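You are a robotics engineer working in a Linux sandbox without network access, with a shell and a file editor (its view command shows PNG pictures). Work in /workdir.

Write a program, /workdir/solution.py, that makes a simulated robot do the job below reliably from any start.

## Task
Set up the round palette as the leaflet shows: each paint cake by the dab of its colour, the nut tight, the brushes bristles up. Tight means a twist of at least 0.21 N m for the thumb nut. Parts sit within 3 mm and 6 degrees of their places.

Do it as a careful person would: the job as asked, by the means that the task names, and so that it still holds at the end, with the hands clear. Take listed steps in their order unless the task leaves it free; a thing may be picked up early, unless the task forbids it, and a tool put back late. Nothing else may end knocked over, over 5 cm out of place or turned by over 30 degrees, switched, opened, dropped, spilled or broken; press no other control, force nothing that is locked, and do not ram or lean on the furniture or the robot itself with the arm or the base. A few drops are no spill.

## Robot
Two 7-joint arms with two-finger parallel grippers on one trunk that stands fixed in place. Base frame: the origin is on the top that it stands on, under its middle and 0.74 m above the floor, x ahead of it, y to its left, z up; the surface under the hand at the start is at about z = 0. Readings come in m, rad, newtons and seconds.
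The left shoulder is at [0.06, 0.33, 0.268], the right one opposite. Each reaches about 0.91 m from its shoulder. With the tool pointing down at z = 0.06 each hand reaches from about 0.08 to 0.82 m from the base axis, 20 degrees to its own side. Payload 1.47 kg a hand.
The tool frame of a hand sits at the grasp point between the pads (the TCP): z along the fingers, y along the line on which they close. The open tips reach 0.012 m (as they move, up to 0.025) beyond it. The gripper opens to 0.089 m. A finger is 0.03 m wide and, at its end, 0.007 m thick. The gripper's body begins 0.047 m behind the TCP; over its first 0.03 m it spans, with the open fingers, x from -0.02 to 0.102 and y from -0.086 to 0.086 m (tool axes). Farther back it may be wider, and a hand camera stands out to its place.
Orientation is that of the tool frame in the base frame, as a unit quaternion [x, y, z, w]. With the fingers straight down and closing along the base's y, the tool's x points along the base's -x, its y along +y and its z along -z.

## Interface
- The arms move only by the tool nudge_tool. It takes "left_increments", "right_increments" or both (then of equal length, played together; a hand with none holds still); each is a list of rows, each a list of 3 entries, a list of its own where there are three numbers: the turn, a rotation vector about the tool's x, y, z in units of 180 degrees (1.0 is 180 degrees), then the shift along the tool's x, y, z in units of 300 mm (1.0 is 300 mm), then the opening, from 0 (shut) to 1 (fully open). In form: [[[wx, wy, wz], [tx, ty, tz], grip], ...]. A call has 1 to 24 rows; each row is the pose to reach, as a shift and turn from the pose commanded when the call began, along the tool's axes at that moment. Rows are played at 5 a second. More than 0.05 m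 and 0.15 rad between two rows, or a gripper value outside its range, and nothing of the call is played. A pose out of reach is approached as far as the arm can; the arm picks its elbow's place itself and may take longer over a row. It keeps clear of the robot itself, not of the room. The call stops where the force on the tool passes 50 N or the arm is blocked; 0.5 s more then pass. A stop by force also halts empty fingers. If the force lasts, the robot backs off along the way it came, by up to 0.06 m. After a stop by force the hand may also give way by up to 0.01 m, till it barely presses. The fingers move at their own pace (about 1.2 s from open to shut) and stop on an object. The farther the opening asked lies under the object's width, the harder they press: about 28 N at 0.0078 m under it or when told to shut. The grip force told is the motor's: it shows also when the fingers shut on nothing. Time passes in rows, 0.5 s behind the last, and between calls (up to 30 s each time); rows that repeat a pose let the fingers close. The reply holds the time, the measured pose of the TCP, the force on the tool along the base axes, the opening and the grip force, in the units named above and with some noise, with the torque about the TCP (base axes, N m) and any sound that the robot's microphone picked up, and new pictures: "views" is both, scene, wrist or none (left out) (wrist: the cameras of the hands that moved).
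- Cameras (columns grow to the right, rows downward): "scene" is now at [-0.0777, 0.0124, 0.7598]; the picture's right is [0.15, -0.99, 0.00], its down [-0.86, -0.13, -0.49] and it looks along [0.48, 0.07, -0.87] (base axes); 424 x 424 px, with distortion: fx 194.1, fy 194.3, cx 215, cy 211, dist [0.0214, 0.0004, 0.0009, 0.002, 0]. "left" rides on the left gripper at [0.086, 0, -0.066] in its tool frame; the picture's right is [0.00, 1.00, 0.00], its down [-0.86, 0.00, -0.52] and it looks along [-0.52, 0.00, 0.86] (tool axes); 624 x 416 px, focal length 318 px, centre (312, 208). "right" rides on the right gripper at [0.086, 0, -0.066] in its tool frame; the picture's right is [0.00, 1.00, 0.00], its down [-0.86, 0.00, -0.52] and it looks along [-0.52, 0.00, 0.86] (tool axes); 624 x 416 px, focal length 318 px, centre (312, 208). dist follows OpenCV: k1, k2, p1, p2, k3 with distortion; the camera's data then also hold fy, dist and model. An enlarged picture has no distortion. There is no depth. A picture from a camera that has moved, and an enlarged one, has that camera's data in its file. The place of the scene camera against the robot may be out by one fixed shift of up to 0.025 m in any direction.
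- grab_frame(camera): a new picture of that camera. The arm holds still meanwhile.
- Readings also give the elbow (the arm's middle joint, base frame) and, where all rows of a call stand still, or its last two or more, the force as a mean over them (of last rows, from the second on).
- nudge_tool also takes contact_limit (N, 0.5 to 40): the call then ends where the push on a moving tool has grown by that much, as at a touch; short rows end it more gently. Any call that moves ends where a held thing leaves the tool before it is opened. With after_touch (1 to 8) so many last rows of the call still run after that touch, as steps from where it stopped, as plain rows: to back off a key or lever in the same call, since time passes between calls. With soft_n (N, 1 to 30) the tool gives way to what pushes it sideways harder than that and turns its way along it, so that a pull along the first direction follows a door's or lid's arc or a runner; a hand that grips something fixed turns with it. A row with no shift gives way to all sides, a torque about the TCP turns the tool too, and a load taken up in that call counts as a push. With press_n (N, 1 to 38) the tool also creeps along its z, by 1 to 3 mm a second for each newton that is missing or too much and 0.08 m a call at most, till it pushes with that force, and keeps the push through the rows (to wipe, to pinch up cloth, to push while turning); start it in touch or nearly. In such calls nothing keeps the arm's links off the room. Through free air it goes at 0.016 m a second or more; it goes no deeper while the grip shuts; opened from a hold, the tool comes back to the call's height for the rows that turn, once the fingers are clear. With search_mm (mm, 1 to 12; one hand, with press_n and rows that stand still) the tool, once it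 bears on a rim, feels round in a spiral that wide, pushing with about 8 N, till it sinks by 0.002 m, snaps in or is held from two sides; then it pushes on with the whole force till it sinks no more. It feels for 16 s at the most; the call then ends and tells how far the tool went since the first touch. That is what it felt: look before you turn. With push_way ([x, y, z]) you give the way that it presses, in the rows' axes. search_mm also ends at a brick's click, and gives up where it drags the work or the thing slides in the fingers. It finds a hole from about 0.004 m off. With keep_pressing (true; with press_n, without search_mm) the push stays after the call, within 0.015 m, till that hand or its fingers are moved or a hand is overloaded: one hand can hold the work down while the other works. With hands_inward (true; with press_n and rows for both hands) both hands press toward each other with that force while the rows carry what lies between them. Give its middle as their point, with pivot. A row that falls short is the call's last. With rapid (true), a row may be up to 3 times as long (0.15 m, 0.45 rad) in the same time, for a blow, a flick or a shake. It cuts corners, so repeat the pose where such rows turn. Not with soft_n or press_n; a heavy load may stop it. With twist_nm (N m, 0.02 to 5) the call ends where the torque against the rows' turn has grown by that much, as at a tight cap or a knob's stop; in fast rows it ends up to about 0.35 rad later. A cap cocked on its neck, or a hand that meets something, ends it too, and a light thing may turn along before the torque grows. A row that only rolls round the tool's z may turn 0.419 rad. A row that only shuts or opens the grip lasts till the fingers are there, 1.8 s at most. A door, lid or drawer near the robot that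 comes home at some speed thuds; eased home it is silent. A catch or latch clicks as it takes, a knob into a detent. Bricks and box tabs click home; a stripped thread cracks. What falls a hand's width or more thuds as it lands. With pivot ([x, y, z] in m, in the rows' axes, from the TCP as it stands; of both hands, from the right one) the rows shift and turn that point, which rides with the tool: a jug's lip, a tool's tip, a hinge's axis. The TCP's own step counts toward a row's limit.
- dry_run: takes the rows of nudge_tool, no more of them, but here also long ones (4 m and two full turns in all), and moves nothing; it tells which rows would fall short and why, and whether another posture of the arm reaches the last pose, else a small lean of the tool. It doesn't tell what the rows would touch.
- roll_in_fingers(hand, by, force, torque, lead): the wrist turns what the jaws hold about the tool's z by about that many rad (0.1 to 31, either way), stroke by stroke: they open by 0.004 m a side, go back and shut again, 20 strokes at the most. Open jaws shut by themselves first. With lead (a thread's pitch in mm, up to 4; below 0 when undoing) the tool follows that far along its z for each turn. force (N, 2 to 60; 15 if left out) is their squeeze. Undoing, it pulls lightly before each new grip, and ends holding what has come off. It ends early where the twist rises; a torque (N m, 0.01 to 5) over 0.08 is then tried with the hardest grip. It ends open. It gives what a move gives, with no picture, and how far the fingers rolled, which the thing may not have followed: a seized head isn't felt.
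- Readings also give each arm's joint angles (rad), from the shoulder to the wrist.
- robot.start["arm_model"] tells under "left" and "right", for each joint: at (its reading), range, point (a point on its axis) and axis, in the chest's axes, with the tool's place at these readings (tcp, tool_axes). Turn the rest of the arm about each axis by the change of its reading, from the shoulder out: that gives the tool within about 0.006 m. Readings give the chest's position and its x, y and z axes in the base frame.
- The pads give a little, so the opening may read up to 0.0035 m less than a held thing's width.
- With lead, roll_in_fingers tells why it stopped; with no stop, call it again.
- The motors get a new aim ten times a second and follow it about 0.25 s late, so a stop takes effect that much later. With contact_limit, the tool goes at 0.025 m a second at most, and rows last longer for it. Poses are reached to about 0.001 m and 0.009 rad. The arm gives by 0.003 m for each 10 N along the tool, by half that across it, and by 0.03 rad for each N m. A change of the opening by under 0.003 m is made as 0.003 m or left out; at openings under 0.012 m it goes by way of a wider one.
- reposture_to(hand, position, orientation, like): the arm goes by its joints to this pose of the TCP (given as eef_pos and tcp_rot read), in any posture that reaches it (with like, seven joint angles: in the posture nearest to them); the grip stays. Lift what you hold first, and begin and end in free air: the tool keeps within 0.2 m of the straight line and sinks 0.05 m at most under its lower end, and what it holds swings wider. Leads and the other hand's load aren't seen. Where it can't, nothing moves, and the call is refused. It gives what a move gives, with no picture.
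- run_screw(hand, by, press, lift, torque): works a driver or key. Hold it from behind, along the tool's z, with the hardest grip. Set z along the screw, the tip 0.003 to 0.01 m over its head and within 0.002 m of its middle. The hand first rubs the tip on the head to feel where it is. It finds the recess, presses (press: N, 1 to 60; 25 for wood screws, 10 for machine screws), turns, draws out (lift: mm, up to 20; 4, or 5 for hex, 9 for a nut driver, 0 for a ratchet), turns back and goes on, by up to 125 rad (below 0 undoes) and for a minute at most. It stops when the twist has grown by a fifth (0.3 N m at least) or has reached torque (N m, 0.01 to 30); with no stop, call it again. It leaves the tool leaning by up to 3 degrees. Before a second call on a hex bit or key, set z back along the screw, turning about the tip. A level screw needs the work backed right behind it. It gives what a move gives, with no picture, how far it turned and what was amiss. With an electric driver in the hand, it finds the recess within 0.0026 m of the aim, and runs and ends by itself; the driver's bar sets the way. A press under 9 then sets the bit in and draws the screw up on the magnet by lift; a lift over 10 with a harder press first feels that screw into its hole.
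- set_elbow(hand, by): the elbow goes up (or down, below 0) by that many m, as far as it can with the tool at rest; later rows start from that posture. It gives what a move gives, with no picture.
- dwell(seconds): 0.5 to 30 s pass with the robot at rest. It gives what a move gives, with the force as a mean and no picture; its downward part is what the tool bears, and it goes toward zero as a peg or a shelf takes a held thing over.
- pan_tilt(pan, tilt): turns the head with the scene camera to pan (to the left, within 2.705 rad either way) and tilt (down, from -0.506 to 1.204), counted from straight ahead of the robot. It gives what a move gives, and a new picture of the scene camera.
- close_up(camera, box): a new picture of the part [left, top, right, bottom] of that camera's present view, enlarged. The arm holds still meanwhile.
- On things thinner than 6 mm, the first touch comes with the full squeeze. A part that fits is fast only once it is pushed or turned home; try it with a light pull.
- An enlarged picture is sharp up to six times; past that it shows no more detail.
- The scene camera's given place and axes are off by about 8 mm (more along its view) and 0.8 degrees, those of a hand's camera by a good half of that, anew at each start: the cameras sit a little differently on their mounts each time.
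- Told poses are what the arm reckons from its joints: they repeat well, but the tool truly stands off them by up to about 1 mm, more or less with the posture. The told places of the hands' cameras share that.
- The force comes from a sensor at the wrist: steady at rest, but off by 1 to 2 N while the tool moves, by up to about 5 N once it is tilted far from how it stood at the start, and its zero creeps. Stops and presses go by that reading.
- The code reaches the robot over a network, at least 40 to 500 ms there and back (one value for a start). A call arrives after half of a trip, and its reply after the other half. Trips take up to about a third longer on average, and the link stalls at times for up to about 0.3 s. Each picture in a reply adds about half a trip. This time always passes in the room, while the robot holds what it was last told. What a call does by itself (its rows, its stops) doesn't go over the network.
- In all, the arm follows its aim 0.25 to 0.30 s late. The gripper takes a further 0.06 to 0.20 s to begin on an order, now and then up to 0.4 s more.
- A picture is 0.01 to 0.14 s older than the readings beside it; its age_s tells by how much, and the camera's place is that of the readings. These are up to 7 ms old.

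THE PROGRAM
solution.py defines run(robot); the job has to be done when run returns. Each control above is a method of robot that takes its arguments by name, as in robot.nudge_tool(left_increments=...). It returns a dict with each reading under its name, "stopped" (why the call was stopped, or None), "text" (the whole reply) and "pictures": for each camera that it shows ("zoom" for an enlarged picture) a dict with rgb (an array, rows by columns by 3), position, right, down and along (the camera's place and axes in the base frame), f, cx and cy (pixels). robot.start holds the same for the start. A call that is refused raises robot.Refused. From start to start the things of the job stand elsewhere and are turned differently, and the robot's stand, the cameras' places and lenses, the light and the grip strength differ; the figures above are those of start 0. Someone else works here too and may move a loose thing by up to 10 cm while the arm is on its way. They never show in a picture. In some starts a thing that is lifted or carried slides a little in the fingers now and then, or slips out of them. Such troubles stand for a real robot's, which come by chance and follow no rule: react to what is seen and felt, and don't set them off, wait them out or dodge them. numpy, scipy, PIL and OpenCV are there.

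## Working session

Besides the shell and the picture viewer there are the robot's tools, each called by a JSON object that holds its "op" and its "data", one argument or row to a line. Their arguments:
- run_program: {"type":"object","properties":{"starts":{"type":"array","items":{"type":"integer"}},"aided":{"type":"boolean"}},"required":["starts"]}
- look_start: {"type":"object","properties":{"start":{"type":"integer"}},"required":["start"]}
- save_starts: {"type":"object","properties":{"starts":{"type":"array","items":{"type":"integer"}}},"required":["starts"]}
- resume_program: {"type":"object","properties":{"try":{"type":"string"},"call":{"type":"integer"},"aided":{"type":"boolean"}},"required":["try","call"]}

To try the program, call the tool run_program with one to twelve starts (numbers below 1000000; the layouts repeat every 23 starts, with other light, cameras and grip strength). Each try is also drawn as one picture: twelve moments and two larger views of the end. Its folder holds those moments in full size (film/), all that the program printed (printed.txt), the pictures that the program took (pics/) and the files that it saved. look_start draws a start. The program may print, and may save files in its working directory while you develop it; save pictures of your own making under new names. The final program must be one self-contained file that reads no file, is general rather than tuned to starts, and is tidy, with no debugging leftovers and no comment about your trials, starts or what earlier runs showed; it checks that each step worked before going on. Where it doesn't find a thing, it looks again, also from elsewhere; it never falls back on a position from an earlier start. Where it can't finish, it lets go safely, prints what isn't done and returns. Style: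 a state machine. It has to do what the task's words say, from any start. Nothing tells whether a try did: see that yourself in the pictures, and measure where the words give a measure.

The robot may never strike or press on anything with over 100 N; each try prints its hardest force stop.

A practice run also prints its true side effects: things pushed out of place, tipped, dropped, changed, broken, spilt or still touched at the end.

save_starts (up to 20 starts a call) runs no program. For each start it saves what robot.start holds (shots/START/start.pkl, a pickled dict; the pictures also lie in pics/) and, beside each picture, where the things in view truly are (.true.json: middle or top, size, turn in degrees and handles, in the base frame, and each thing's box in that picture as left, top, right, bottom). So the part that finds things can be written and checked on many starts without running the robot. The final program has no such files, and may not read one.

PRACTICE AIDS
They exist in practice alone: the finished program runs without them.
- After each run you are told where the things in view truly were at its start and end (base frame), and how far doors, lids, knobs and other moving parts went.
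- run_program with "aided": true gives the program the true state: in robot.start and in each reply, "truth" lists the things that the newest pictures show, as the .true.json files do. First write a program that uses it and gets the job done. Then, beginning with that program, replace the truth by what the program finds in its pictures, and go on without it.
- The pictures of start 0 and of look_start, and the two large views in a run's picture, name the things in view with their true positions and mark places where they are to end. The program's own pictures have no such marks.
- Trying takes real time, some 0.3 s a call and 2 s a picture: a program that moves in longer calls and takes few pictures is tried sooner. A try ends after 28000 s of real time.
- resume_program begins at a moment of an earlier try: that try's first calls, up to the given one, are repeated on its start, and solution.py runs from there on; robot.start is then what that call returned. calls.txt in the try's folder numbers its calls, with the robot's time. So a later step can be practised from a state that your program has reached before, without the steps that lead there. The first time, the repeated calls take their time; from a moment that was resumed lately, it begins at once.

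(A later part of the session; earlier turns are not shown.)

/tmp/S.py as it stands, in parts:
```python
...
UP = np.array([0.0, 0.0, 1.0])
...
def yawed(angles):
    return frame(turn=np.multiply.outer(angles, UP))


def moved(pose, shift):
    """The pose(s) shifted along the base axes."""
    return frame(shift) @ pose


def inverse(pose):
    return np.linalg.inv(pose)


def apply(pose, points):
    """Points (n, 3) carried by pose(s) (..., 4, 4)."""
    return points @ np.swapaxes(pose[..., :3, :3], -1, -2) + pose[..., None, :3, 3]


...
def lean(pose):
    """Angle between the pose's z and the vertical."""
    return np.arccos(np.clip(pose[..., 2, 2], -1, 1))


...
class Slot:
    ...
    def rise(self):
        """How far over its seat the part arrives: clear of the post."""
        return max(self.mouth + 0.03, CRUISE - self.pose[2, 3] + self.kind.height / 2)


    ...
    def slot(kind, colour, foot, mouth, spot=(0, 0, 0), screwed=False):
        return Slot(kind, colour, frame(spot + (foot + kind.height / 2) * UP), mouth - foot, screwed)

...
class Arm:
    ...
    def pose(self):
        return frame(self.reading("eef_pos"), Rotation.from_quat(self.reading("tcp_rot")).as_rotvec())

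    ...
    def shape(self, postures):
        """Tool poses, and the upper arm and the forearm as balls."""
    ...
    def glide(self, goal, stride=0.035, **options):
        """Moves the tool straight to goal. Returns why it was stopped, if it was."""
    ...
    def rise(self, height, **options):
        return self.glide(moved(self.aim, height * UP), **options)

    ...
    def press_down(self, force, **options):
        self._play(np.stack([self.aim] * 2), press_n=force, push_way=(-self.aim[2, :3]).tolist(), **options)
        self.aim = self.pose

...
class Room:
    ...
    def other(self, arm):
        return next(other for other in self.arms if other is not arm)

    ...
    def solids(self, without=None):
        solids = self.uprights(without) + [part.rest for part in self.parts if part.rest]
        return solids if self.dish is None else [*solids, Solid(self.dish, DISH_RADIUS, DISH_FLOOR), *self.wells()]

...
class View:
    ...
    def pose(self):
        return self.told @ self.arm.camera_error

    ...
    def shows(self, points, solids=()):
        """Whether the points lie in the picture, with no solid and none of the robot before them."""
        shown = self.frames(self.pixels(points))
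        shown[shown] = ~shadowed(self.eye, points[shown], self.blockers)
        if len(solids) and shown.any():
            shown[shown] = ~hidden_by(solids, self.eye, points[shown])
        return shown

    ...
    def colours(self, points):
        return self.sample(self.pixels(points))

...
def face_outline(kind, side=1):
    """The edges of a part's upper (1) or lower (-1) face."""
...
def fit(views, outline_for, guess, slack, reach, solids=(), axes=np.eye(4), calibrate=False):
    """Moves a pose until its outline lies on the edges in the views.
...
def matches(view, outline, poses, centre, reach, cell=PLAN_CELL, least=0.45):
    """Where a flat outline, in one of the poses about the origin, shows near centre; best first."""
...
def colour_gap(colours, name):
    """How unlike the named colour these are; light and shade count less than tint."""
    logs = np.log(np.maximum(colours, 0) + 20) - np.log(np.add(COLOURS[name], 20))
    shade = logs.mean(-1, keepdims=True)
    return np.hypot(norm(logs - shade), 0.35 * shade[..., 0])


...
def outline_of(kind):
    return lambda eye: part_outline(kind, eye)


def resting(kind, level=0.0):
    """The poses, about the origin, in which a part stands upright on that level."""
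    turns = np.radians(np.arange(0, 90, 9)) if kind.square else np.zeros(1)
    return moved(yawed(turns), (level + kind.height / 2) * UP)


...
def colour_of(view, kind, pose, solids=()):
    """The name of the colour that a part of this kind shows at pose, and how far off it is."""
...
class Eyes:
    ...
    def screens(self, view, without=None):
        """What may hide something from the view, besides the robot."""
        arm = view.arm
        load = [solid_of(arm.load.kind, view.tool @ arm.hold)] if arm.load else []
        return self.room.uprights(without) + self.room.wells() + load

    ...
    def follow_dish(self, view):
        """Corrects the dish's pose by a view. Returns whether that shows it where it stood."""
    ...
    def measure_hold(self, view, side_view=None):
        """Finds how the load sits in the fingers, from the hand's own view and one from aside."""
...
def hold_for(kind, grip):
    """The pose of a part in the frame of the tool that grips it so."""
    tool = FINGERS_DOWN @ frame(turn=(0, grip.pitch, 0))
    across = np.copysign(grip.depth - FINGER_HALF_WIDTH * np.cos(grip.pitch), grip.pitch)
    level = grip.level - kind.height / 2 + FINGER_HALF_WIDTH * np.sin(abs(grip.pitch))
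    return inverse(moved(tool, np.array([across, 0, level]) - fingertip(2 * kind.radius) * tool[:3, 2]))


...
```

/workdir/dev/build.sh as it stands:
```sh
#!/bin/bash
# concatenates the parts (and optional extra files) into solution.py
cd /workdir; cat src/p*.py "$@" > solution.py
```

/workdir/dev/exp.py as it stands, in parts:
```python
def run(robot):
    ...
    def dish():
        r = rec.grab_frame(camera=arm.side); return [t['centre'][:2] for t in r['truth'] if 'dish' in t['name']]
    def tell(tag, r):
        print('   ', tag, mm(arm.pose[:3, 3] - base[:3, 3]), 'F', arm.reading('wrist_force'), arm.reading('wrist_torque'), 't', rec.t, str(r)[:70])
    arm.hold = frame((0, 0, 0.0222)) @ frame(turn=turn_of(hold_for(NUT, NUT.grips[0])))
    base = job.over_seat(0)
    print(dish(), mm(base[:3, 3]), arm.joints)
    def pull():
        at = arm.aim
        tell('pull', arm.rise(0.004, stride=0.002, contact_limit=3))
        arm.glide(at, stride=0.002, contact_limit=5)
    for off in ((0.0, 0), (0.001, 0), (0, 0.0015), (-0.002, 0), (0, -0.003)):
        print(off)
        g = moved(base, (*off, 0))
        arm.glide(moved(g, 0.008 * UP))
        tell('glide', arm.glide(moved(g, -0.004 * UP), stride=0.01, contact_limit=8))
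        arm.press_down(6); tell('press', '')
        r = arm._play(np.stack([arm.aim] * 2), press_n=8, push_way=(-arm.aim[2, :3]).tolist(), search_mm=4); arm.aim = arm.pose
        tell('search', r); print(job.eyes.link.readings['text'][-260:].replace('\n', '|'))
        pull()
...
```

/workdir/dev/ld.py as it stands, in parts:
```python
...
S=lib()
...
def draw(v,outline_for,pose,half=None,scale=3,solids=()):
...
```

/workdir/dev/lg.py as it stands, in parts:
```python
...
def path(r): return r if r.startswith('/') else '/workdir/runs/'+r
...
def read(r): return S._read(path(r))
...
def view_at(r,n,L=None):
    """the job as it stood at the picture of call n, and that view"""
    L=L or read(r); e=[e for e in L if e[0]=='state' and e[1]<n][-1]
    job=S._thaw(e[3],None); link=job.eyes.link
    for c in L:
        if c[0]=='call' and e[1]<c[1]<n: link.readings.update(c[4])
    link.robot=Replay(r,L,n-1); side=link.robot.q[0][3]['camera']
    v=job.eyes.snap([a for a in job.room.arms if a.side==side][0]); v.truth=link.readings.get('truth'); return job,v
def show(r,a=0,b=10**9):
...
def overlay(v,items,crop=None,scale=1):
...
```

```bash
cd /workdir; python3 - <<'E'
s=open('dev/exp.py').read()
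a=s.index("    for off in")
s=s[:a]+'''    c = np.array([-0.0003, -0.0016])
    for off in ((0.0, 0), (0.001, 0), (-0.001, 0), (0, 0.001), (0, -0.001), (0.0015, 0), (-0.0015, 0), (0, 0.0015), (0, -0.0015), (0, -0.0022)):
        print(off)
        g = moved(base, (*(c + off), 0))
        arm.glide(moved(g, 0.006 * UP))
        tell('glide', arm.glide(moved(g, -0.005 * UP), stride=0.01, contact_limit=5))
        arm.press_down(5); tell('press', '')
        arm.glide(moved(arm.aim, 0.0005 * UP)); tell('ease', '')
        tell('pull', arm.rise(0.004, stride=0.002, contact_limit=3))
    print('   ', dish())
    g = moved(base, (*c, 0))
    arm.glide(moved(g, 0.006 * UP))
    tell('glide', arm.glide(moved(g, -0.005 * UP), stride=0.01, contact_limit=5))
    for k in range(5):
        goal = arm.aim @ yawed(0.4)
        tell('turn', arm.glide(goal, press_n=4)); arm.aim = arm.pose
        arm.glide(moved(arm.aim, 0.0005 * UP)); tell('ease', '')
        pull()
    print('   ', dish())
'''
open('dev/exp.py','w').write(s)
E
bash dev/build.sh dev/hook.py dev/exp.py
```

```text
(no output)
```

{"op": "resume_program", "data": {
  "try": "019_start1",
  "call": 340,
  "aided": true
}}

```text
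start 1: the program ran to its end; ended at 619 s after 75 calls; force stops 0; side effects: pa nut is still touched; picture: runs/021_start1/film.png
truly, at the start (base frame, m): palette dish middle [0.32, 0.084, 0.05], turned -82.0 degrees; yellow paint cake middle [0.396, 0.284, 0.01], turned -80.0 degrees; orange paint cake middle [0.109, 0.161, 0.01], turned -78.0 degrees; red paint cake middle [0.227, -0.204, 0.01], turned -59.0 degrees; pink paint cake middle [0.296, -0.209, 0.01], turned -108.0 degrees; purple paint cake middle [0.362, -0.218, 0.01], turned -45.0 degrees; blue paint cake middle [0.317, -0.139, 0.01], turned -65.0 degrees; teal paint cake middle [0.363, 0.363, 0.01], turned -104.0 degrees; green paint cake middle [0.083, -0.154, 0.01], turned 169.0 degrees; beige paint cake middle [0.164, 0.363, 0.01], turned 57.0 degrees; brown paint cake middle [0.177, 0.288, 0.01], turned 70.0 degrees; grey paint cake middle [0.395, -0.133, 0.01], turned -57.0 degrees; black paint cake middle [0.306, 0.299, 0.01], turned -94.0 degrees; brush plate middle [0.519, 0.087, 0.007], turned 91.0 degrees; brush plate middle [0.485, 0.336, 0.007], turned -22.0 degrees; spacer sleeve middle [0.233, -0.143, 0.025], turned 143.0 degrees
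truly, at the end (base frame, m): palette dish middle [0.319, 0.081, 0.05], turned -81.0 degrees; yellow paint cake middle [0.412, 0.095, 0.022], turned 168.0 degrees; orange paint cake middle [0.407, 0.046, 0.022], turned -105.0 degrees; red paint cake middle [0.378, 0.007, 0.022], turned 92.0 degrees; pink paint cake middle [0.333, -0.013, 0.022], turned 62.0 degrees; purple paint cake middle [0.284, -0.008, 0.022], turned -17.0 degrees; blue paint cake middle [0.244, 0.022, 0.022], turned -20.0 degrees; teal paint cake middle [0.225, 0.066, 0.022], turned 165.0 degrees; green paint cake middle [0.231, 0.115, 0.022], turned 160.0 degrees; beige paint cake middle [0.26, 0.155, 0.022], turned 65.0 degrees; brown paint cake middle [0.305, 0.175, 0.022], turned 100.0 degrees; grey paint cake middle [0.354, 0.169, 0.022], turned -51.0 degrees; black paint cake middle [0.393, 0.14, 0.022], turned 33.0 degrees; brush plate middle [0.319, 0.081, 0.019], turned -171.0 degrees; brush plate middle [0.319, 0.081, 0.083], turned -81.0 degrees; spacer sleeve middle [0.319, 0.081, 0.051], turned 34.0 degrees
01] t 576.5 stopped in row 2 (right hand): the force on the tool changed by as muc
    press [-1.0, 0.0, 1.7] F [-0.6, -1.1, 4.1] [-0.13, 0.04, 0.01] t 577.6 
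    ease [-1.0, 0.1, 1.7] F [-0.7, -1.2, 4.1] [-0.11, 0.04, 0.01] t 578.5 
    pull [-1.6, -0.7, 4.0] F [-0.1, 0.4, -1.0] [-0.07, -0.02, 0.01] t 579.9 None
(0, -0.0015)
    glide [-0.9, -2.2, -1.1] F [-0.6, 3.2, 0.2] [-0.05, -0.09, 0.02] t 582.1 stopped in row 2 (right hand): the force on the tool changed by as muc
    press [-0.9, -2.2, -1.2] F [-2.0, 2.5, 5.1] [-0.09, -0.05, -0.01] t 583.2 
    ease [-0.9, -2.2, -1.2] F [-2.1, 2.7, 5.0] [-0.11, -0.06, -0.01] t 584.2 
    pull [-1.0, -2.2, -1.1] F [-0.3, 4.2, 0.1] [-0.07, -0.06, 0.0] t 585.6 stopped in row 3 (right hand): the force on the tool changed by as muc
(0, -0.0022)
    glide [0.9, -5.0, 1.5] F [0.3, 0.3, 0.2] [0.02, 0.0, 0.01] t 587.9 stopped in row 2 (right hand): the force on the tool changed by as muc
    press [0.9, -5.0, 1.5] F [-1.0, -1.9, 4.2] [0.01, 0.04, 0.02] t 589.0 
    ease [0.9, -5.0, 1.5] F [-1.0, -1.7, 4.3] [-0.02, 0.04, 0.02] t 589.9 
    pull [0.5, -5.2, 3.1] F [0.0, 0.0, -0.8] [-0.01, 0.01, 0.01] t 591.2 None
    [[0.319, 0.081]]
    glide [-0.2, -2.3, 1.2] F [0.4, 0.2, 0.2] [-0.07, 0.0, 0.01] t 594.4 stopped in row 1 (right hand): the force on the tool changed by as muc
    turn [0.3, -2.1, 1.2] F [0.5, -1.4, 3.8] [-0.06, 0.0, 0.02] t 595.9 None
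    ease [0.3, -2.1, 1.2] F [0.5, -1.1, 3.9] [-0.09, 0.0, 0.02] t 596.8 
    pull [-0.5, -2.6, 2.9] F [-0.5, 0.2, -0.6] [-0.04, -0.07, 0.01] t 598.1 None
    turn [0.1, -1.9, 1.1] F [0.4, 1.5, 3.2] [0.0, -0.13, 0.01] t 601.1 None
    ease [-0.1, -2.1, 1.1] F [1.5, 0.5, 3.0] [-0.1, -0.04, 0.02] t 602.0 
    pull [-0.6, -2.7, 4.0] F [0.0, 0.0, -0.5] [0.0, 0.0, 0.01] t 603.3 None
    turn [0.0, -2.0, 1.4] F [1.1, -0.3, 3.9] [-0.03, -0.06, 0.02] t 606.2 None
    ease [-0.2, -2.1, 1.4] F [1.5, 0.0, 2.6] [0.02, -0.06, 0.02] t 607.1 
    pull [-0.4, -2.4, 3.9] F [-0.1, 0.1, -0.9] [-0.02, -0.01, 0.01] t 608.4 None
    turn [0.4, -2.6, 1.1] F [1.7, -0.6, 3.8] [-0.06, 0.03, 0.02] t 611.1 None
    ease [0.0, -2.7, 1.1] F [1.8, 0.2, 2.5] [-0.03, 0.0, 0.02] t 612.0 
    pull [-0.7, -3.1, 2.8] F [0.2, 0.3, -0.9] [-0.05, 0.04, 0.01] t 613.3 None
    turn [1.5, -1.6, 1.5] F [0.9, -0.7, 3.2] [-0.07, -0.04, 0.02] t 615.8 None
    ease [1.5, -1.6, 1.5] F [0.7, -0.9, 3.2] [-0.06, -0.04, 0.01] t 616.7 
    pull [0.4, -1.7, 3.2] F [0.4, 0.3, -0.7] [-0.06, 0.06, 0.01] t 618.0 None
    [[0.319, 0.081]]
```

```bash
cd /workdir; sed 's/(right hand): the force on the tool changed.*//' runs/021_start1/printed.txt | cut -c1-130 | head -70
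```

```text
[[0.32, 0.084]] [320.2, 85.3, 128.7] [ 0.984  0.192  0.03   2.049 -0.012  0.934 -0.173]
(0.0, 0)
    glide [-0.4, -2.0, 0.0] F [-0.5, -0.1, 0.5] [-0.07, -0.07, 0.02] t 536.1 stopped in row 2 
    press [-0.4, -2.0, 0.0] F [-1.3, -2.0, 4.1] [-0.05, 0.01, 0.03] t 537.2 
    ease [-0.4, -2.0, 0.0] F [-1.2, -1.7, 4.1] [-0.09, 0.04, 0.05] t 538.1 
    pull [-0.4, -2.0, 0.0] F [0.0, 0.0, -0.3] [0.0, 0.04, 0.03] t 539.7 stopped in row 3 
(0.001, 0)
    glide [1.4, -0.9, 2.3] F [0.2, 0.9, 0.2] [-0.1, 0.0, 0.01] t 542.0 stopped in row 2 
    press [1.4, -0.8, 2.3] F [-1.6, -1.9, 5.8] [-0.13, 0.04, 0.02] t 543.1 
    ease [1.5, -0.7, 2.3] F [-1.3, -1.6, 5.6] [-0.15, 0.07, 0.02] t 544.0 
    pull [0.9, -1.5, 3.3] F [-0.5, 0.2, -0.7] [-0.04, -0.07, 0.01] t 545.3 None
(-0.001, 0)
    glide [-0.4, -1.4, -0.3] F [-0.2, -0.5, 0.5] [0.03, -0.03, 0.0] t 547.6 stopped in row 2 
    press [-0.5, -1.4, -0.3] F [0.9, -1.9, 5.3] [-0.06, 0.06, 0.03] t 548.7 
    ease [-0.5, -1.4, -0.4] F [0.6, -1.8, 5.1] [-0.04, 0.0, 0.02] t 549.7 
    pull [-0.4, -1.4, -0.3] F [1.0, 0.1, 0.1] [0.01, 0.0, 0.0] t 551.1 stopped in row 3 
(0, 0.001)
    glide [-0.8, 0.0, 2.2] F [-0.1, 0.4, 0.2] [-0.04, -0.05, 0.02] t 553.4 stopped in row 2 
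    press [-0.8, 0.1, 2.2] F [-1.7, -1.9, 6.0] [-0.17, -0.01, 0.0] t 554.5 
    ease [-0.8, 0.0, 2.2] F [-1.1, 0.4, 3.3] [-0.06, -0.01, 0.01] t 555.4 
    pull [-1.0, -0.4, 3.7] F [0.0, 0.0, -0.4] [0.0, 0.0, 0.01] t 556.8 None
(0, -0.001)
    glide [-0.7, -2.0, -0.4] F [-0.3, 0.4, 0.7] [-0.03, -0.03, 0.03] t 559.0 stopped in row 2 
    press [-0.7, -2.0, -0.4] F [-1.9, 0.0, 5.8] [-0.06, 0.01, -0.02] t 560.1 
    ease [-0.7, -2.1, -0.4] F [-1.1, 1.1, 3.5] [-0.04, 0.01, -0.02] t 561.1 
    pull [-0.7, -2.0, -0.4] F [-0.2, 0.8, 0.5] [0.06, -0.04, 0.01] t 562.4 stopped in row 3 
(0.0015, 0)
    glide [1.7, -0.9, 1.9] F [-0.2, 0.2, 0.4] [-0.06, -0.02, 0.01] t 565.5 stopped in row 2 
    press [1.8, -1.0, 1.9] F [-0.9, 1.0, 3.6] [-0.05, 0.04, 0.02] t 566.6 
    ease [1.8, -1.0, 1.9] F [-1.1, 0.8, 3.7] [-0.03, 0.0, 0.01] t 567.5 
    pull [1.4, -1.6, 3.5] F [-0.1, 0.5, -0.4] [-0.09, -0.01, 0.01] t 568.8 None
(-0.0015, 0)
    glide [-1.4, -2.4, -0.4] F [1.9, 1.8, -2.1] [-0.06, -0.15, 0.01] t 570.9 stopped in row 2 
    press [-1.7, -2.1, -0.8] F [1.8, -0.2, 2.5] [0.0, -0.05, 0.01] t 572.0 
    ease [-1.7, -2.1, -0.8] F [2.1, -0.2, 2.6] [0.0, -0.04, 0.01] t 573.0 
    pull [-1.6, -2.3, -0.8] F [1.2, 0.3, 0.5] [0.01, -0.03, 0.01] t 574.3 stopped in row 3 
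(0, 0.0015)
    glide [-0.9, 0.0, 1.7] F [0.1, 0.5, 0.1] [-0.07, -0.05, 0.01] t 576.5 stopped in row 2 
    press [-1.0, 0.0, 1.7] F [-0.6, -1.1, 4.1] [-0.13, 0.04, 0.01] t 577.6 
    ease [-1.0, 0.1, 1.7] F [-0.7, -1.2, 4.1] [-0.11, 0.04, 0.01] t 578.5 
    pull [-1.6, -0.7, 4.0] F [-0.1, 0.4, -1.0] [-0.07, -0.02, 0.01] t 579.9 None
(0, -0.0015)
    glide [-0.9, -2.2, -1.1] F [-0.6, 3.2, 0.2] [-0.05, -0.09, 0.02] t 582.1 stopped in row 2 
    press [-0.9, -2.2, -1.2] F [-2.0, 2.5, 5.1] [-0.09, -0.05, -0.01] t 583.2 
    ease [-0.9, -2.2, -1.2] F [-2.1, 2.7, 5.0] [-0.11, -0.06, -0.01] t 584.2 
    pull [-1.0, -2.2, -1.1] F [-0.3, 4.2, 0.1] [-0.07, -0.06, 0.0] t 585.6 stopped in row 3 
(0, -0.0022)
    glide [0.9, -5.0, 1.5] F [0.3, 0.3, 0.2] [0.02, 0.0, 0.01] t 587.9 stopped in row 2 
    press [0.9, -5.0, 1.5] F [-1.0, -1.9, 4.2] [0.01, 0.04, 0.02] t 589.0 
    ease [0.9, -5.0, 1.5] F [-1.0, -1.7, 4.3] [-0.02, 0.04, 0.02] t 589.9 
    pull [0.5, -5.2, 3.1] F [0.0, 0.0, -0.8] [-0.01, 0.01, 0.01] t 591.2 None
    [[0.319, 0.081]]
    glide [-0.2, -2.3, 1.2] F [0.4, 0.2, 0.2] [-0.07, 0.0, 0.01] t 594.4 stopped in row 1 
    turn [0.3, -2.1, 1.2] F [0.5, -1.4, 3.8] [-0.06, 0.0, 0.02] t 595.9 None
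    ease [0.3, -2.1, 1.2] F [0.5, -1.1, 3.9] [-0.09, 0.0, 0.02] t 596.8 
    pull [-0.5, -2.6, 2.9] F [-0.5, 0.2, -0.6] [-0.04, -0.07, 0.01] t 598.1 None
    turn [0.1, -1.9, 1.1] F [0.4, 1.5, 3.2] [0.0, -0.13, 0.01] t 601.1 None
    ease [-0.1, -2.1, 1.1] F [1.5, 0.5, 3.0] [-0.1, -0.04, 0.02] t 602.0 
    pull [-0.6, -2.7, 4.0] F [0.0, 0.0, -0.5] [0.0, 0.0, 0.01] t 603.3 None
    turn [0.0, -2.0, 1.4] F [1.1, -0.3, 3.9] [-0.03, -0.06, 0.02] t 606.2 None
    ease [-0.2, -2.1, 1.4] F [1.5, 0.0, 2.6] [0.02, -0.06, 0.02] t 607.1 
    pull [-0.4, -2.4, 3.9] F [-0.1, 0.1, -0.9] [-0.02, -0.01, 0.01] t 608.4 None
    turn [0.4, -2.6, 1.1] F [1.7, -0.6, 3.8] [-0.06, 0.03, 0.02] t 611.1 None
    ease [0.0, -2.7, 1.1] F [1.8, 0.2, 2.5] [-0.03, 0.0, 0.02] t 612.0 
    pull [-0.7, -3.1, 2.8] F [0.2, 0.3, -0.9] [-0.05, 0.04, 0.01] t 613.3 None
    turn [1.5, -1.6, 1.5] F [0.9, -0.7, 3.2] [-0.07, -0.04, 0.02] t 615.8 None
    ease [1.5, -1.6, 1.5] F [0.7, -0.9, 3.2] [-0.06, -0.04, 0.01] t 616.7 
    pull [0.4, -1.7, 3.2] F [0.4, 0.3, -0.7] [-0.06, 0.06, 0.01] t 618.0 None
    [[0.319, 0.081]]
```

```bash
cd /workdir; cat >> dev/lg.py <<'E'
def setbacks(r):
    """(first call, last call, state, slot) of the states that ended in a setback"""
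    st=[e for e in read(r) if e[0]=='state']
    return [(a[1]+1,b[1],a[2],a[4]) for a,b in zip(st,st[1:]) if b[2]=='RECOVER']
def pics_in(r,a,b): return [e[1] for e in read(r) if e[0]=='call' and e[2]=='grab_frame' and a<=e[1]<=b]
def save(ims,cols=None,name='m'):
    h=max(i.shape[0] for i in ims); w=max(i.shape[1] for i in ims); cols=cols or len(ims)
    ims=[np.pad(np.clip(i,0,255).astype(np.uint8),((0,h-i.shape[0]),(0,w-i.shape[1]),(0,0))) for i in ims]; ims+=[ims[0]*0]*(-len(ims)%cols)
    cv2.imwrite(f'/workdir/pics/{name}.png',np.vstack([np.hstack(ims[k:k+cols]) for k in range(0,len(ims),cols)])[...,::-1])
E
sed -i "s/^if __name__=='__main__'.*//" dev/lg.py; echo "if __name__=='__main__': show(sys.argv[1],*map(int,sys.argv[2:]))" >> dev/lg.py
cat > /tmp/a.py <<'E'
import sys; sys.path[:0]=['/workdir/dev']
from lg import *
for n in (0,1,2,3,6,7,8,9,10): print(n,[(a,b,s,sl,pics_in(f'019_start{n}',a,b)[-2:]) for a,b,s,sl in setbacks(f'019_start{n}') if s!='SEARCH'])
ims=[]
for r,c in (('019_start0',337),('019_start0',346),('019_start0',344)):
    job,v=view_at(r,c); p=job.part
    for g in S.matches(v,S.face_outline(S.NUT),S.resting(S.NUT),p.pose[:3,3],0.03)+[p.pose]:
        f=S.fit([v],S.outline_of(S.NUT),g,S.ON_A_LEVEL,0.003); print(c,g[:3,3],f.pose[:3,3],f.support,f.shown,S.colour_of(v,S.NUT,f.pose),np.median(v.colours(f.pose[:3,3][None]+[0,0,0.009]),0))
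    ims.append(cv2.resize(draw(v,S.outline_of(S.NUT),f.pose,None,4),(300,300)))
save(ims)
E
python3 /tmp/a.py
```

```text
0 [(171, 171, 'ALIGN', 'blue paint cake', [171]), (333, 337, 'APPROACH', 'thumb nut', [337]), (346, 346, 'GRASP', 'thumb nut', [346]), (367, 371, 'VERIFY', 'thumb nut', [369, 371])]
1 [(345, 349, 'VERIFY', 'thumb nut', [347, 349])]
2 [(1, 39, 'SURVEY', 'None', [36, 39]), (421, 420, 'APPROACH', 'brush', []), (480, 479, 'APPROACH', 'brush', []), (482, 481, 'APPROACH', 'brush', []), (484, 483, 'APPROACH', 'brush', []), (486, 485, 'APPROACH', 'brush', [])]
3 [(371, 374, 'INSERT', 'brush', []), (463, 465, 'CARRY', 'brush', [464]), (472, 471, 'ALIGN', 'brush', []), (478, 477, 'ALIGN', 'brush', []), (485, 484, 'ALIGN', 'brush', [])]
6 [(57, 59, 'GRASP', 'pink paint cake', [57]), (62, 64, 'APPROACH', 'pink paint cake', [64]), (73, 76, 'GRASP', 'pink paint cake', [73]), (155, 158, 'GRASP', 'green paint cake', [155]), (186, 188, 'APPROACH', 'green paint cake', [188]), (217, 221, 'APPROACH', 'green paint cake', [221]), (250, 253, 'APPROACH', 'green paint cake', [253])]
7 [(416, 421, 'CARRY', 'brush', [])]
8 [(301, 306, 'INSERT', 'spacer sleeve', []), (359, 363, 'VERIFY', 'thumb nut', [361, 363])]
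9 [(107, 109, 'GRASP', 'yellow paint cake', [107]), (112, 114, 'APPROACH', 'yellow paint cake', [114]), (276, 279, 'GRASP', 'brush plate', [276])]
10 [(317, 319, 'APPROACH', 'brush plate', []), (347, 349, 'APPROACH', 'thumb nut', [349]), (455, 458, 'INSERT', 'brush', []), (474, 481, 'VERIFY', 'brush', [478, 481])]
337 [ 0.4861 -0.1497  0.009 ] [ 0.4866 -0.15    0.009 ] 0.9636363636363636 1.0 (None, inf) [224.1138 236.5418 201.6732]
337 [ 0.4878 -0.151   0.009 ] [ 0.4866 -0.15    0.009 ] 0.9636363636363636 1.0 (None, inf) [224.1138 236.5418 201.6732]
346 [ 0.486  -0.1501  0.009 ] [ 0.4866 -0.1502  0.009 ] 0.9821428571428571 1.0 (None, inf) [240.2243 253.4834 228.3159]
346 [ 0.4862 -0.1499  0.009 ] [ 0.4866 -0.1502  0.009 ] 0.9821428571428571 1.0 (None, inf) [240.2243 253.4834 228.3159]
344 [ 0.4858 -0.1491  0.009 ] [ 0.4862 -0.1499  0.009 ] 0.9636363636363636 1.0 ('brass', np.float64(0.06882072735957441)) [233.2222 246.2053 203.9162]
344 [ 0.4875 -0.1504  0.009 ] [ 0.4862 -0.1499  0.009 ] 0.9454545454545454 1.0 ('brass', np.float64(0.06873567896005604)) [233.2509 246.2157 203.958 ]
```

View /workdir/pics/m.png

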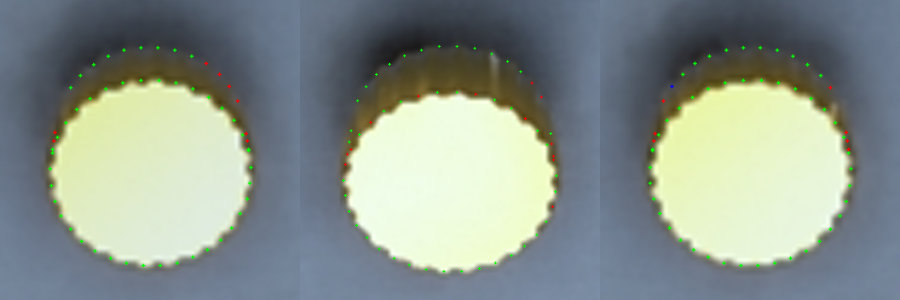

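```bash
cd /workdir; cat > /tmp/a.py <<'E'
import sys; sys.path[:0]=['/workdir/dev']
from lg import *
job,v=view_at('019_start0',171); E=job.eyes; E.measure_hold(v); sol=E.screens(v)
f=S.fit([v],S.dish_outline,job.room.dish,S.ON_A_LEVEL,0.004,sol); print(f.support,f.shown,f.pose[:3,3],job.room.dish[:3,3])
dabs=S.apply(f.pose,S.SPOKES*S.DAB_RING+S.DAB_LEVEL*S.UP); print(v.shows(dabs,sol),np.array([S.colour_gap(c,n) for c,n in zip(v.colours(dabs),S.DAB_ORDER)]))
ims=[overlay(v,[(S.dish_outline,f.pose,sol)])]
for c in (476,478,481):
    if c not in pics_in('019_start10',470,490): continue
    job,v=view_at('019_start10',c); E=job.eyes; print(E.follow_dish(v)); seat=job.room.dish@job.slot.pose; sol=job.room.solids(job.part)
    f=S.fit([v],S.outline_of(S.BRUSH),seat,S.IN_A_HOLE,0.003,sol); print(c,f.support,f.shown,(S.inverse(seat)@f.pose)[:3,3],S.colour_of(v,S.BRUSH,f.pose,sol))
    ims.append(overlay(v,[(S.outline_of(S.BRUSH),f.pose,sol)]))
save(ims,2)
show('019_start10',446,475); show('019_start3',365,393)
E
python3 /tmp/a.py | cut -c1-200
```

```text
0.6491228070175439 0.4318181818181818 [0.3878 0.0343 0.    ] [0.387  0.0351 0.    ]
[False  True False False False False  True  True  True False  True False] [0.0455 0.3532 0.0906 0.4883 0.6318 0.8721 0.0337 0.0138 0.045  0.1544 0.0835 0.1432]
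True
478 0.96 0.746268656716418 [ 0.001   0.0018 -0.    ] ('lacquer', np.float64(0.08328446113623375))
True
481 0.9090909090909091 0.4714285714285714 [ 0.0007  0.0006 -0.    ] (None, inf)
446 repos r   [207.1, -73.5, 414.0] F [-0.7, 1.0, 0.3] w 0.012 27.4 
447 repos r   [206.9, 28.6, 248.5] F [-1.2, 1.5, 0.1] w 0.012 27.8 
-- ALIGN brush t=876
448 repos l   [371.0, 544.4, 376.3] F [0.8, 0.8, 0.1] w 0.0204 0.0 
449 repos l   [352.5, 8.5, 323.3] F [0.7, 0.8, 0.3] w 0.0204 0.1 
450 pic left
451 repos l   [444.7, 179.4, 345.3] F [0.9, 0.6, 0.3] w 0.0204 0.1 
452 repos l   [227.8, 659.1, 369.2] F [0.7, 0.9, 0.3] w 0.0204 0.0 
453 pic right
454 nudge r 1r g1.2  [207.2, 26.7, 231.0] F [-1.1, 1.2, 0.1] w 0.012 27.7 
-- INSERT brush t=886
455 nudge r 1r g1.2 {'contact_limit': 8} [207.4, 26.7, 223.9] F [-1.1, 1.3, 0.3] w 0.012 27.8 
456 nudge r 9r g1.2 {'contact_limit': 8} [207.5, 27.0, 218.0] F [-1.0, 1.4, 0.4] w 0.012 27.4 stopped in row 2 : the force on the tool changed by as much as was ask
457 nudge r 2r g1.2 {'press_n': 8, 'push_way': [0.847, -0.003, 0.531]} [207.4, 27.0, 213.5] F [-1.1, 1.3, 0.3] w 0.012 27.5 
458 nudge r 2r g1.2 {'press_n': 8, 'push_way': [0.849, -0.005, 0.529]} [207.4, 27.3, 208.5] F [-0.9, 1.3, 0.3] w 0.012 27.3 
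-- RECOVER brush t=891
459 nudge r 2r g1.2  [207.4, 27.0, 243.6] F [-1.0, 1.3, 0.2] w 0.012 27.8 
-- CARRY brush t=892
460 repos r   [341.9, 86.6, 202.7] F [-0.5, 0.4, 0.1] w 0.012 28.2 
461 repos r   [320.9, -9.6, 198.7] F [0.0, 0.0, 0.3] w 0.012 27.6 
462 pic right
463 repos r   [324.7, 60.7, 252.4] F [0.6, -0.6, 0.9] w 0.012 28.1 
464 repos r   [187.0, -4.3, 248.1] F [0.6, -1.4, 1.0] w 0.012 27.7 
-- ALIGN brush t=902
465 repos l   [157.9, 151.5, 325.2] F [0.4, 0.4, 0.2] w 0.0204 0.1 
466 pic left
467 repos l   [229.0, 661.0, 370.5] F [0.2, 0.5, 0.5] w 0.0204 0.1 
468 pic right
469 nudge r 1r g1.2  [188.0, -6.1, 230.3] F [0.7, -1.2, 0.9] w 0.012 28.1 
-- INSERT brush t=909
470 nudge r 1r g1.2 {'contact_limit': 8} [188.1, -6.0, 223.5] F [0.6, -1.4, 0.8] w 0.012 27.5 
471 nudge r 9r g1.2 {'contact_limit': 8} [188.9, -3.9, 140.2] F [0.7, -1.6, 1.5] w 0.012 28.0 stopped in row 9 : the force on the tool changed by as much as was ask
-- RELEASE brush t=915
472 nudge r 1r g20.2  [188.8, -4.5, 140.1] F [0.4, -1.5, 0.9] w 0.0204 0.0 
473 nudge r 6r g20.2  [187.6, -6.2, 248.4] F [0.6, -1.2, 0.9] w 0.0204 0.1 
-- VERIFY brush t=918
474 repos r   [321.0, -9.6, 199.0] F [-0.2, -0.3, 0.2] w 0.0204 0.1 
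475 pic right
365 repos l   [243.4, 106.2, 324.3] F [0.2, 0.6, -0.2] w 0.0367 0.1 
366 pic left
367 repos l   [284.8, 345.7, 416.6] F [0.1, 0.9, -0.1] w 0.0367 0.0 
368 repos l   [231.6, 659.0, 369.9] F [0.1, 0.8, -0.1] w 0.0367 0.0 
369 pic right
370 nudge r 1r g1.2  [383.4, 182.0, 231.8] F [-0.6, 1.0, 0.8] w 0.012 28.2 
-- INSERT brush t=706
371 nudge r 1r g1.2 {'contact_limit': 8} [383.4, 181.9, 225.4] F [-0.3, 0.8, 0.8] w 0.012 28.1 
372 nudge r 9r g1.2 {'contact_limit': 8} [383.2, 182.4, 220.2] F [-0.4, 0.9, 1.5] w 0.012 27.8 stopped in row 2 : the force on the tool changed by as much as was ask
373 nudge r 2r g1.2 {'press_n': 8, 'push_way': [0.851, -0.007, 0.525]} [383.5, 182.4, 220.2] F [-0.7, -0.4, 6.4] w 0.012 28.0 
374 nudge r 2r g1.2 {'press_n': 8, 'push_way': [0.851, -0.007, 0.525]} [383.7, 182.4, 220.3] F [-1.0, -0.6, 8.1] w 0.012 27.7 
-- RECOVER brush t=711
375 nudge r 2r g1.2  [382.9, 182.0, 240.9] F [-0.6, 0.6, 0.6] w 0.012 27.9 
-- CARRY brush t=712
376 repos r   [379.7, 138.4, 261.2] F [-0.5, 0.6, 0.6] w 0.012 27.4 
377 repos r   [376.3, 82.7, 198.6] F [-0.7, 1.0, -0.4] w 0.012 28.0 
378 pic right
379 repos r   [377.1, 84.6, 237.0] F [-0.9, -1.0, -1.2] w 0.012 27.9 
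380 repos r   [343.9, 186.0, 249.9] F [-0.3, -2.0, -1.5] w 0.012 28.4 
-- ALIGN brush t=721
381 repos l   [372.2, 565.4, 368.0] F [0.4, 0.9, 0.1] w 0.0367 0.0 
382 repos l   [410.5, 53.8, 325.0] F [0.0, 1.2, 0.4] w 0.0367 0.0 
383 pic left
384 repos l   [459.7, 416.5, 367.3] F [0.3, 1.0, 0.0] w 0.0367 0.1 
385 repos l   [229.4, 661.1, 369.7] F [0.4, 0.8, 0.4] w 0.0367 0.1 
386 pic right
387 nudge r 1r g1.2  [343.4, 186.3, 231.8] F [-0.1, -1.8, -1.3] w 0.012 28.2 
-- INSERT brush t=731
388 nudge r 1r g1.2 {'contact_limit': 8} [343.5, 186.3, 225.0] F [-0.6, -2.0, -1.3] w 0.012 28.1 
389 nudge r 9r g1.2 {'contact_limit': 8} [344.5, 187.8, 142.3] F [-0.4, -1.8, -0.6] w 0.012 28.3 stopped in row 9 : the force on the tool changed by as much as was ask
-- RELEASE brush t=736
390 nudge r 1r g20.2  [343.9, 186.7, 142.5] F [-0.3, -2.1, -1.1] w 0.0204 0.0 
391 nudge r 6r g20.2  [343.4, 185.9, 249.9] F [-0.5, -1.8, -0.9] w 0.0204 0.0 
-- VERIFY brush t=739
392 repos r   [375.8, 82.3, 198.8] F [-0.7, 0.8, 0.3] w 0.0204 0.0 
393 pic right
```

View /workdir/pics/m.png

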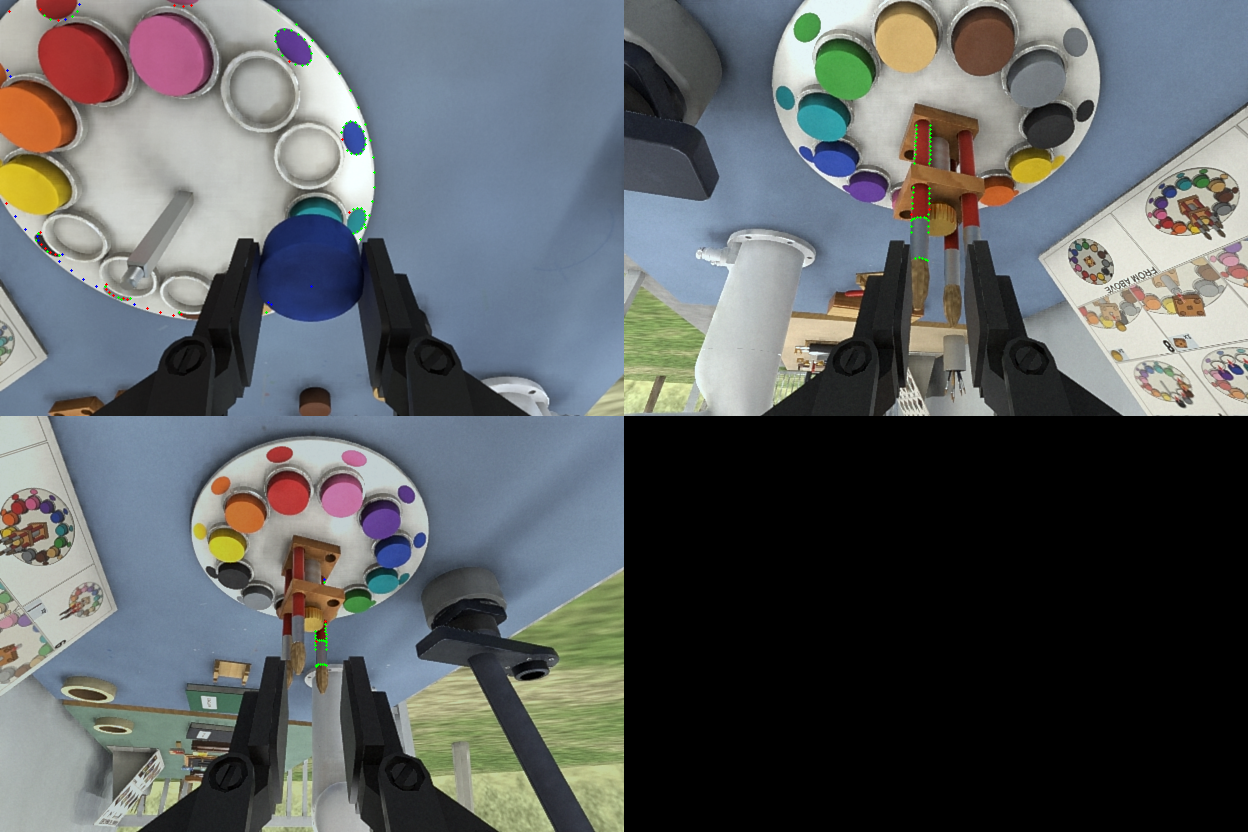

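```bash
cd /workdir; cat > /tmp/a.py <<'E'
import sys; sys.path[:0]=['/workdir/dev']
from lg import *
mm=lambda v:(np.array(v)*1000).round(1)
for n in (2,3,7,9,10):
    r=f'019_start{n}'; L=read(r); st=[e for e in L if e[0]=='state']
    for a,b,c in zip(st,st[1:],st[2:]):
        if a[2]=='ALIGN' and a[4]=='brush' and b[2]=='INSERT':
            p=pics_in(r,a[1]+1,b[1]); j1,side=view_at(r,p[0],L); job,v=view_at(r,p[1],L); arm=v.arm; E=job.eyes
            side.arm=job.room.other(arm)
            tip=lambda h:S.apply(v.tool@h,np.array([[0,0,-0.081]]))[0]
            nom=S.hold_for(S.BRUSH,job.grip); h0=arm.hold.copy()
            E.measure_hold(v); own=arm.hold.copy(); arm.hold=h0.copy(); E.measure_hold(v,side); both=arm.hold
            d0=job.room.dish.copy(); ok=E.follow_dish(side); d1=job.room.dish
            T=[t for e in L if e[0]=='call' and e[1]<=b[1] for t in e[4].get('truth') or [] if 'dish' in t['name']][-1]
            out=np.cross(v.tool[:3,1],S.UP); ax=np.c_[out,v.tool[:3,1],S.UP]
            e0=[e for e in L if e[0]=='call' and e[1]==b[1]+1][0][4][arm.side+'_eef_pos']; e1=[e for e in L if e[0]=='call' and e[1]==b[1]+2][0][4][arm.side+'_eef_pos']
            print(r,a[1],arm.side[0],job.grip.pitch,c[2][:3],'own-nom',mm((tip(own)-tip(nom))@ax),'both-nom',mm((tip(both)-tip(nom))@ax),'lean own/both',np.degrees([S.lean(S.inverse(nom)@h) for h in(own,both)]).round(1),'dish0',mm((d0[:3,3]-T['centre'])@ax)[:2],'dish1',mm((d1[:3,3]-T['centre'])@ax)[:2],'push',mm((np.array(e1)-e0)@ax))
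E
python3 /tmp/a.py | cut -c1-250
```

```text
019_start2 407 l -1.0 REL own-nom [-1.9 -1.  -0.1] both-nom [-0.5 -1.   0. ] lean own/both [0.8 0.4] dish0 [-0.   0.5] dish1 [-0.1 -0.6] push [ -1.3   0.5 -83.6]
019_start2 437 r -1.0 REL own-nom [ 0.5  0.1 -0.1] both-nom [ 0.2  0.1 -0.1] lean own/both [0.2 0.3] dish0 [-0.7  0. ] dish1 [0.1 0.2] push [  0.1  -1.2 -82.9]
019_start2 464 r -1.0 REL own-nom [-1.6 -0.8  0. ] both-nom [-1.1 -0.8  0. ] lean own/both [0.8 0.5] dish0 [-0.1  0.1] dish1 [ 0.1 -0.4] push [  0.3  -0.2 -82.9]
019_start3 363 r -1.0 REC own-nom [-4.6 -0.3 -0.6] both-nom [-1.  -0.3 -0.4] lean own/both [2.  0.4] dish0 [-0.1  0.1] dish1 [-0.8 -2. ] push [ 0.5 -0.3 -5.2]
019_start3 380 r -1.0 REL own-nom [-6.  -0.3 -0.6] both-nom [-1.  -0.2 -0.3] lean own/both [2.6 0.7] dish0 [ 0.9 -0.2] dish1 [0.7 0.4] push [  1.5   1.3 -82.7]
019_start3 412 l -1.0 REL own-nom [-2.6 -0.6 -0.2] both-nom [-0.4 -0.5 -0.1] lean own/both [1.3 0.5] dish0 [-0.6 -0.2] dish1 [-0.9 -0.3] push [ -0.6  -0.4 -83.7]
019_start3 440 r -1.0 REL own-nom [-3.1  0.1 -0.7] both-nom [ 0.4  0.1 -0.4] lean own/both [1.3 0.1] dish0 [ 0.1 -0.5] dish1 [ 0.8 -1.4] push [ -0.4   1.  -82.9]
019_start7 370 l -1.0 REL own-nom [-2.1  0.5 -0.4] both-nom [-0.5  0.4 -0.2] lean own/both [0.8 0.4] dish0 [0.8 0.6] dish1 [ 0.6 -0.9] push [  0.2   1.5 -83.6]
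019_start7 396 r -1.0 REL own-nom [-1.  -0.7 -0.4] both-nom [ 2.4 -0.9 -0.1] lean own/both [0.6 0.6] dish0 [-0.2 -1. ] dish1 [ 0.1 -0.3] push [  1.2  -0.6 -82.8]
019_start7 427 r -1.0 REL own-nom [-3.7  0.2 -0.6] both-nom [-1.1  0.1 -0.5] lean own/both [1.4 0.2] dish0 [-0.4  0.8] dish1 [-0.8 -0.1] push [ -0.5   0.2 -83.1]
019_start7 455 l -1.0 REL own-nom [ 0.2 -0.4  0.6] both-nom [ 1.5 -0.5 -1. ] lean own/both [0.  0.1] dish0 [0.2 0.9] dish1 [1.1 0.3] push [ -0.6  -0.8 -85.2]
019_start9 384 r -1.0 REL own-nom [-5.3  0.2 -0.5] both-nom [-1.8  0.1 -0.4] lean own/both [2.2 0.5] dish0 [ 0.4 -0.6] dish1 [-0.5 -0.5] push [  1.3   0.4 -83.2]
019_start9 409 r -1.0 REL own-nom [-4.1 -0.6 -0.9] both-nom [ 0.1 -0.7 -0.7] lean own/both [2.1 0.5] dish0 [0.1 0.3] dish1 [-0.5  0.4] push [  0.2  -0.4 -82.4]
019_start9 438 l -1.0 REL own-nom [-3.1 -0.7 -0.3] both-nom [-0.1 -0.7 -0.1] lean own/both [1.4 0.3] dish0 [ 0.5 -0. ] dish1 [-0.3 -0.2] push [  1.2  -1.1 -84. ]
019_start9 467 l -1.0 REL own-nom [ 0.  -0.2 -0.4] both-nom [-0.3 -0.2 -0.4] lean own/both [0.1 0.1] dish0 [-0.1  0.3] dish1 [-0.  -0.5] push [  1.1  -0.3 -83.5]
019_start10 396 l -1.0 REL own-nom [-2.2 -0.7  0.3] both-nom [ 0.2 -0.7  0.4] lean own/both [0.9 0.4] dish0 [0.3 0. ] dish1 [ 0.8 -1.7] push [ -0.5  -0.3 -83. ]
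019_start10 421 l -1.0 REL own-nom [1.1 0.5 0.5] both-nom [-0.1  0.6  0.5] lean own/both [0.7 0.3] dish0 [0.3 0.9] dish1 [ 0.5 -0.7] push [ -1.2   1.6 -83.5]
019_start10 447 r -1.0 REC own-nom [-1.7  0.2  0.7] both-nom [-2.8  0.2  0.6] lean own/both [0.9 1.3] dish0 [-0.7 -1.9] dish1 [-0.5 -0.7] push [-0.3  0.  -5.9]
019_start10 464 r -1.0 REL own-nom [-6.4  0.4  0.3] both-nom [-4.2  0.4  0.4] lean own/both [3. 2.] dish0 [-0.3  2.2] dish1 [0.  0.8] push [  2.    1.4 -83.3]
```

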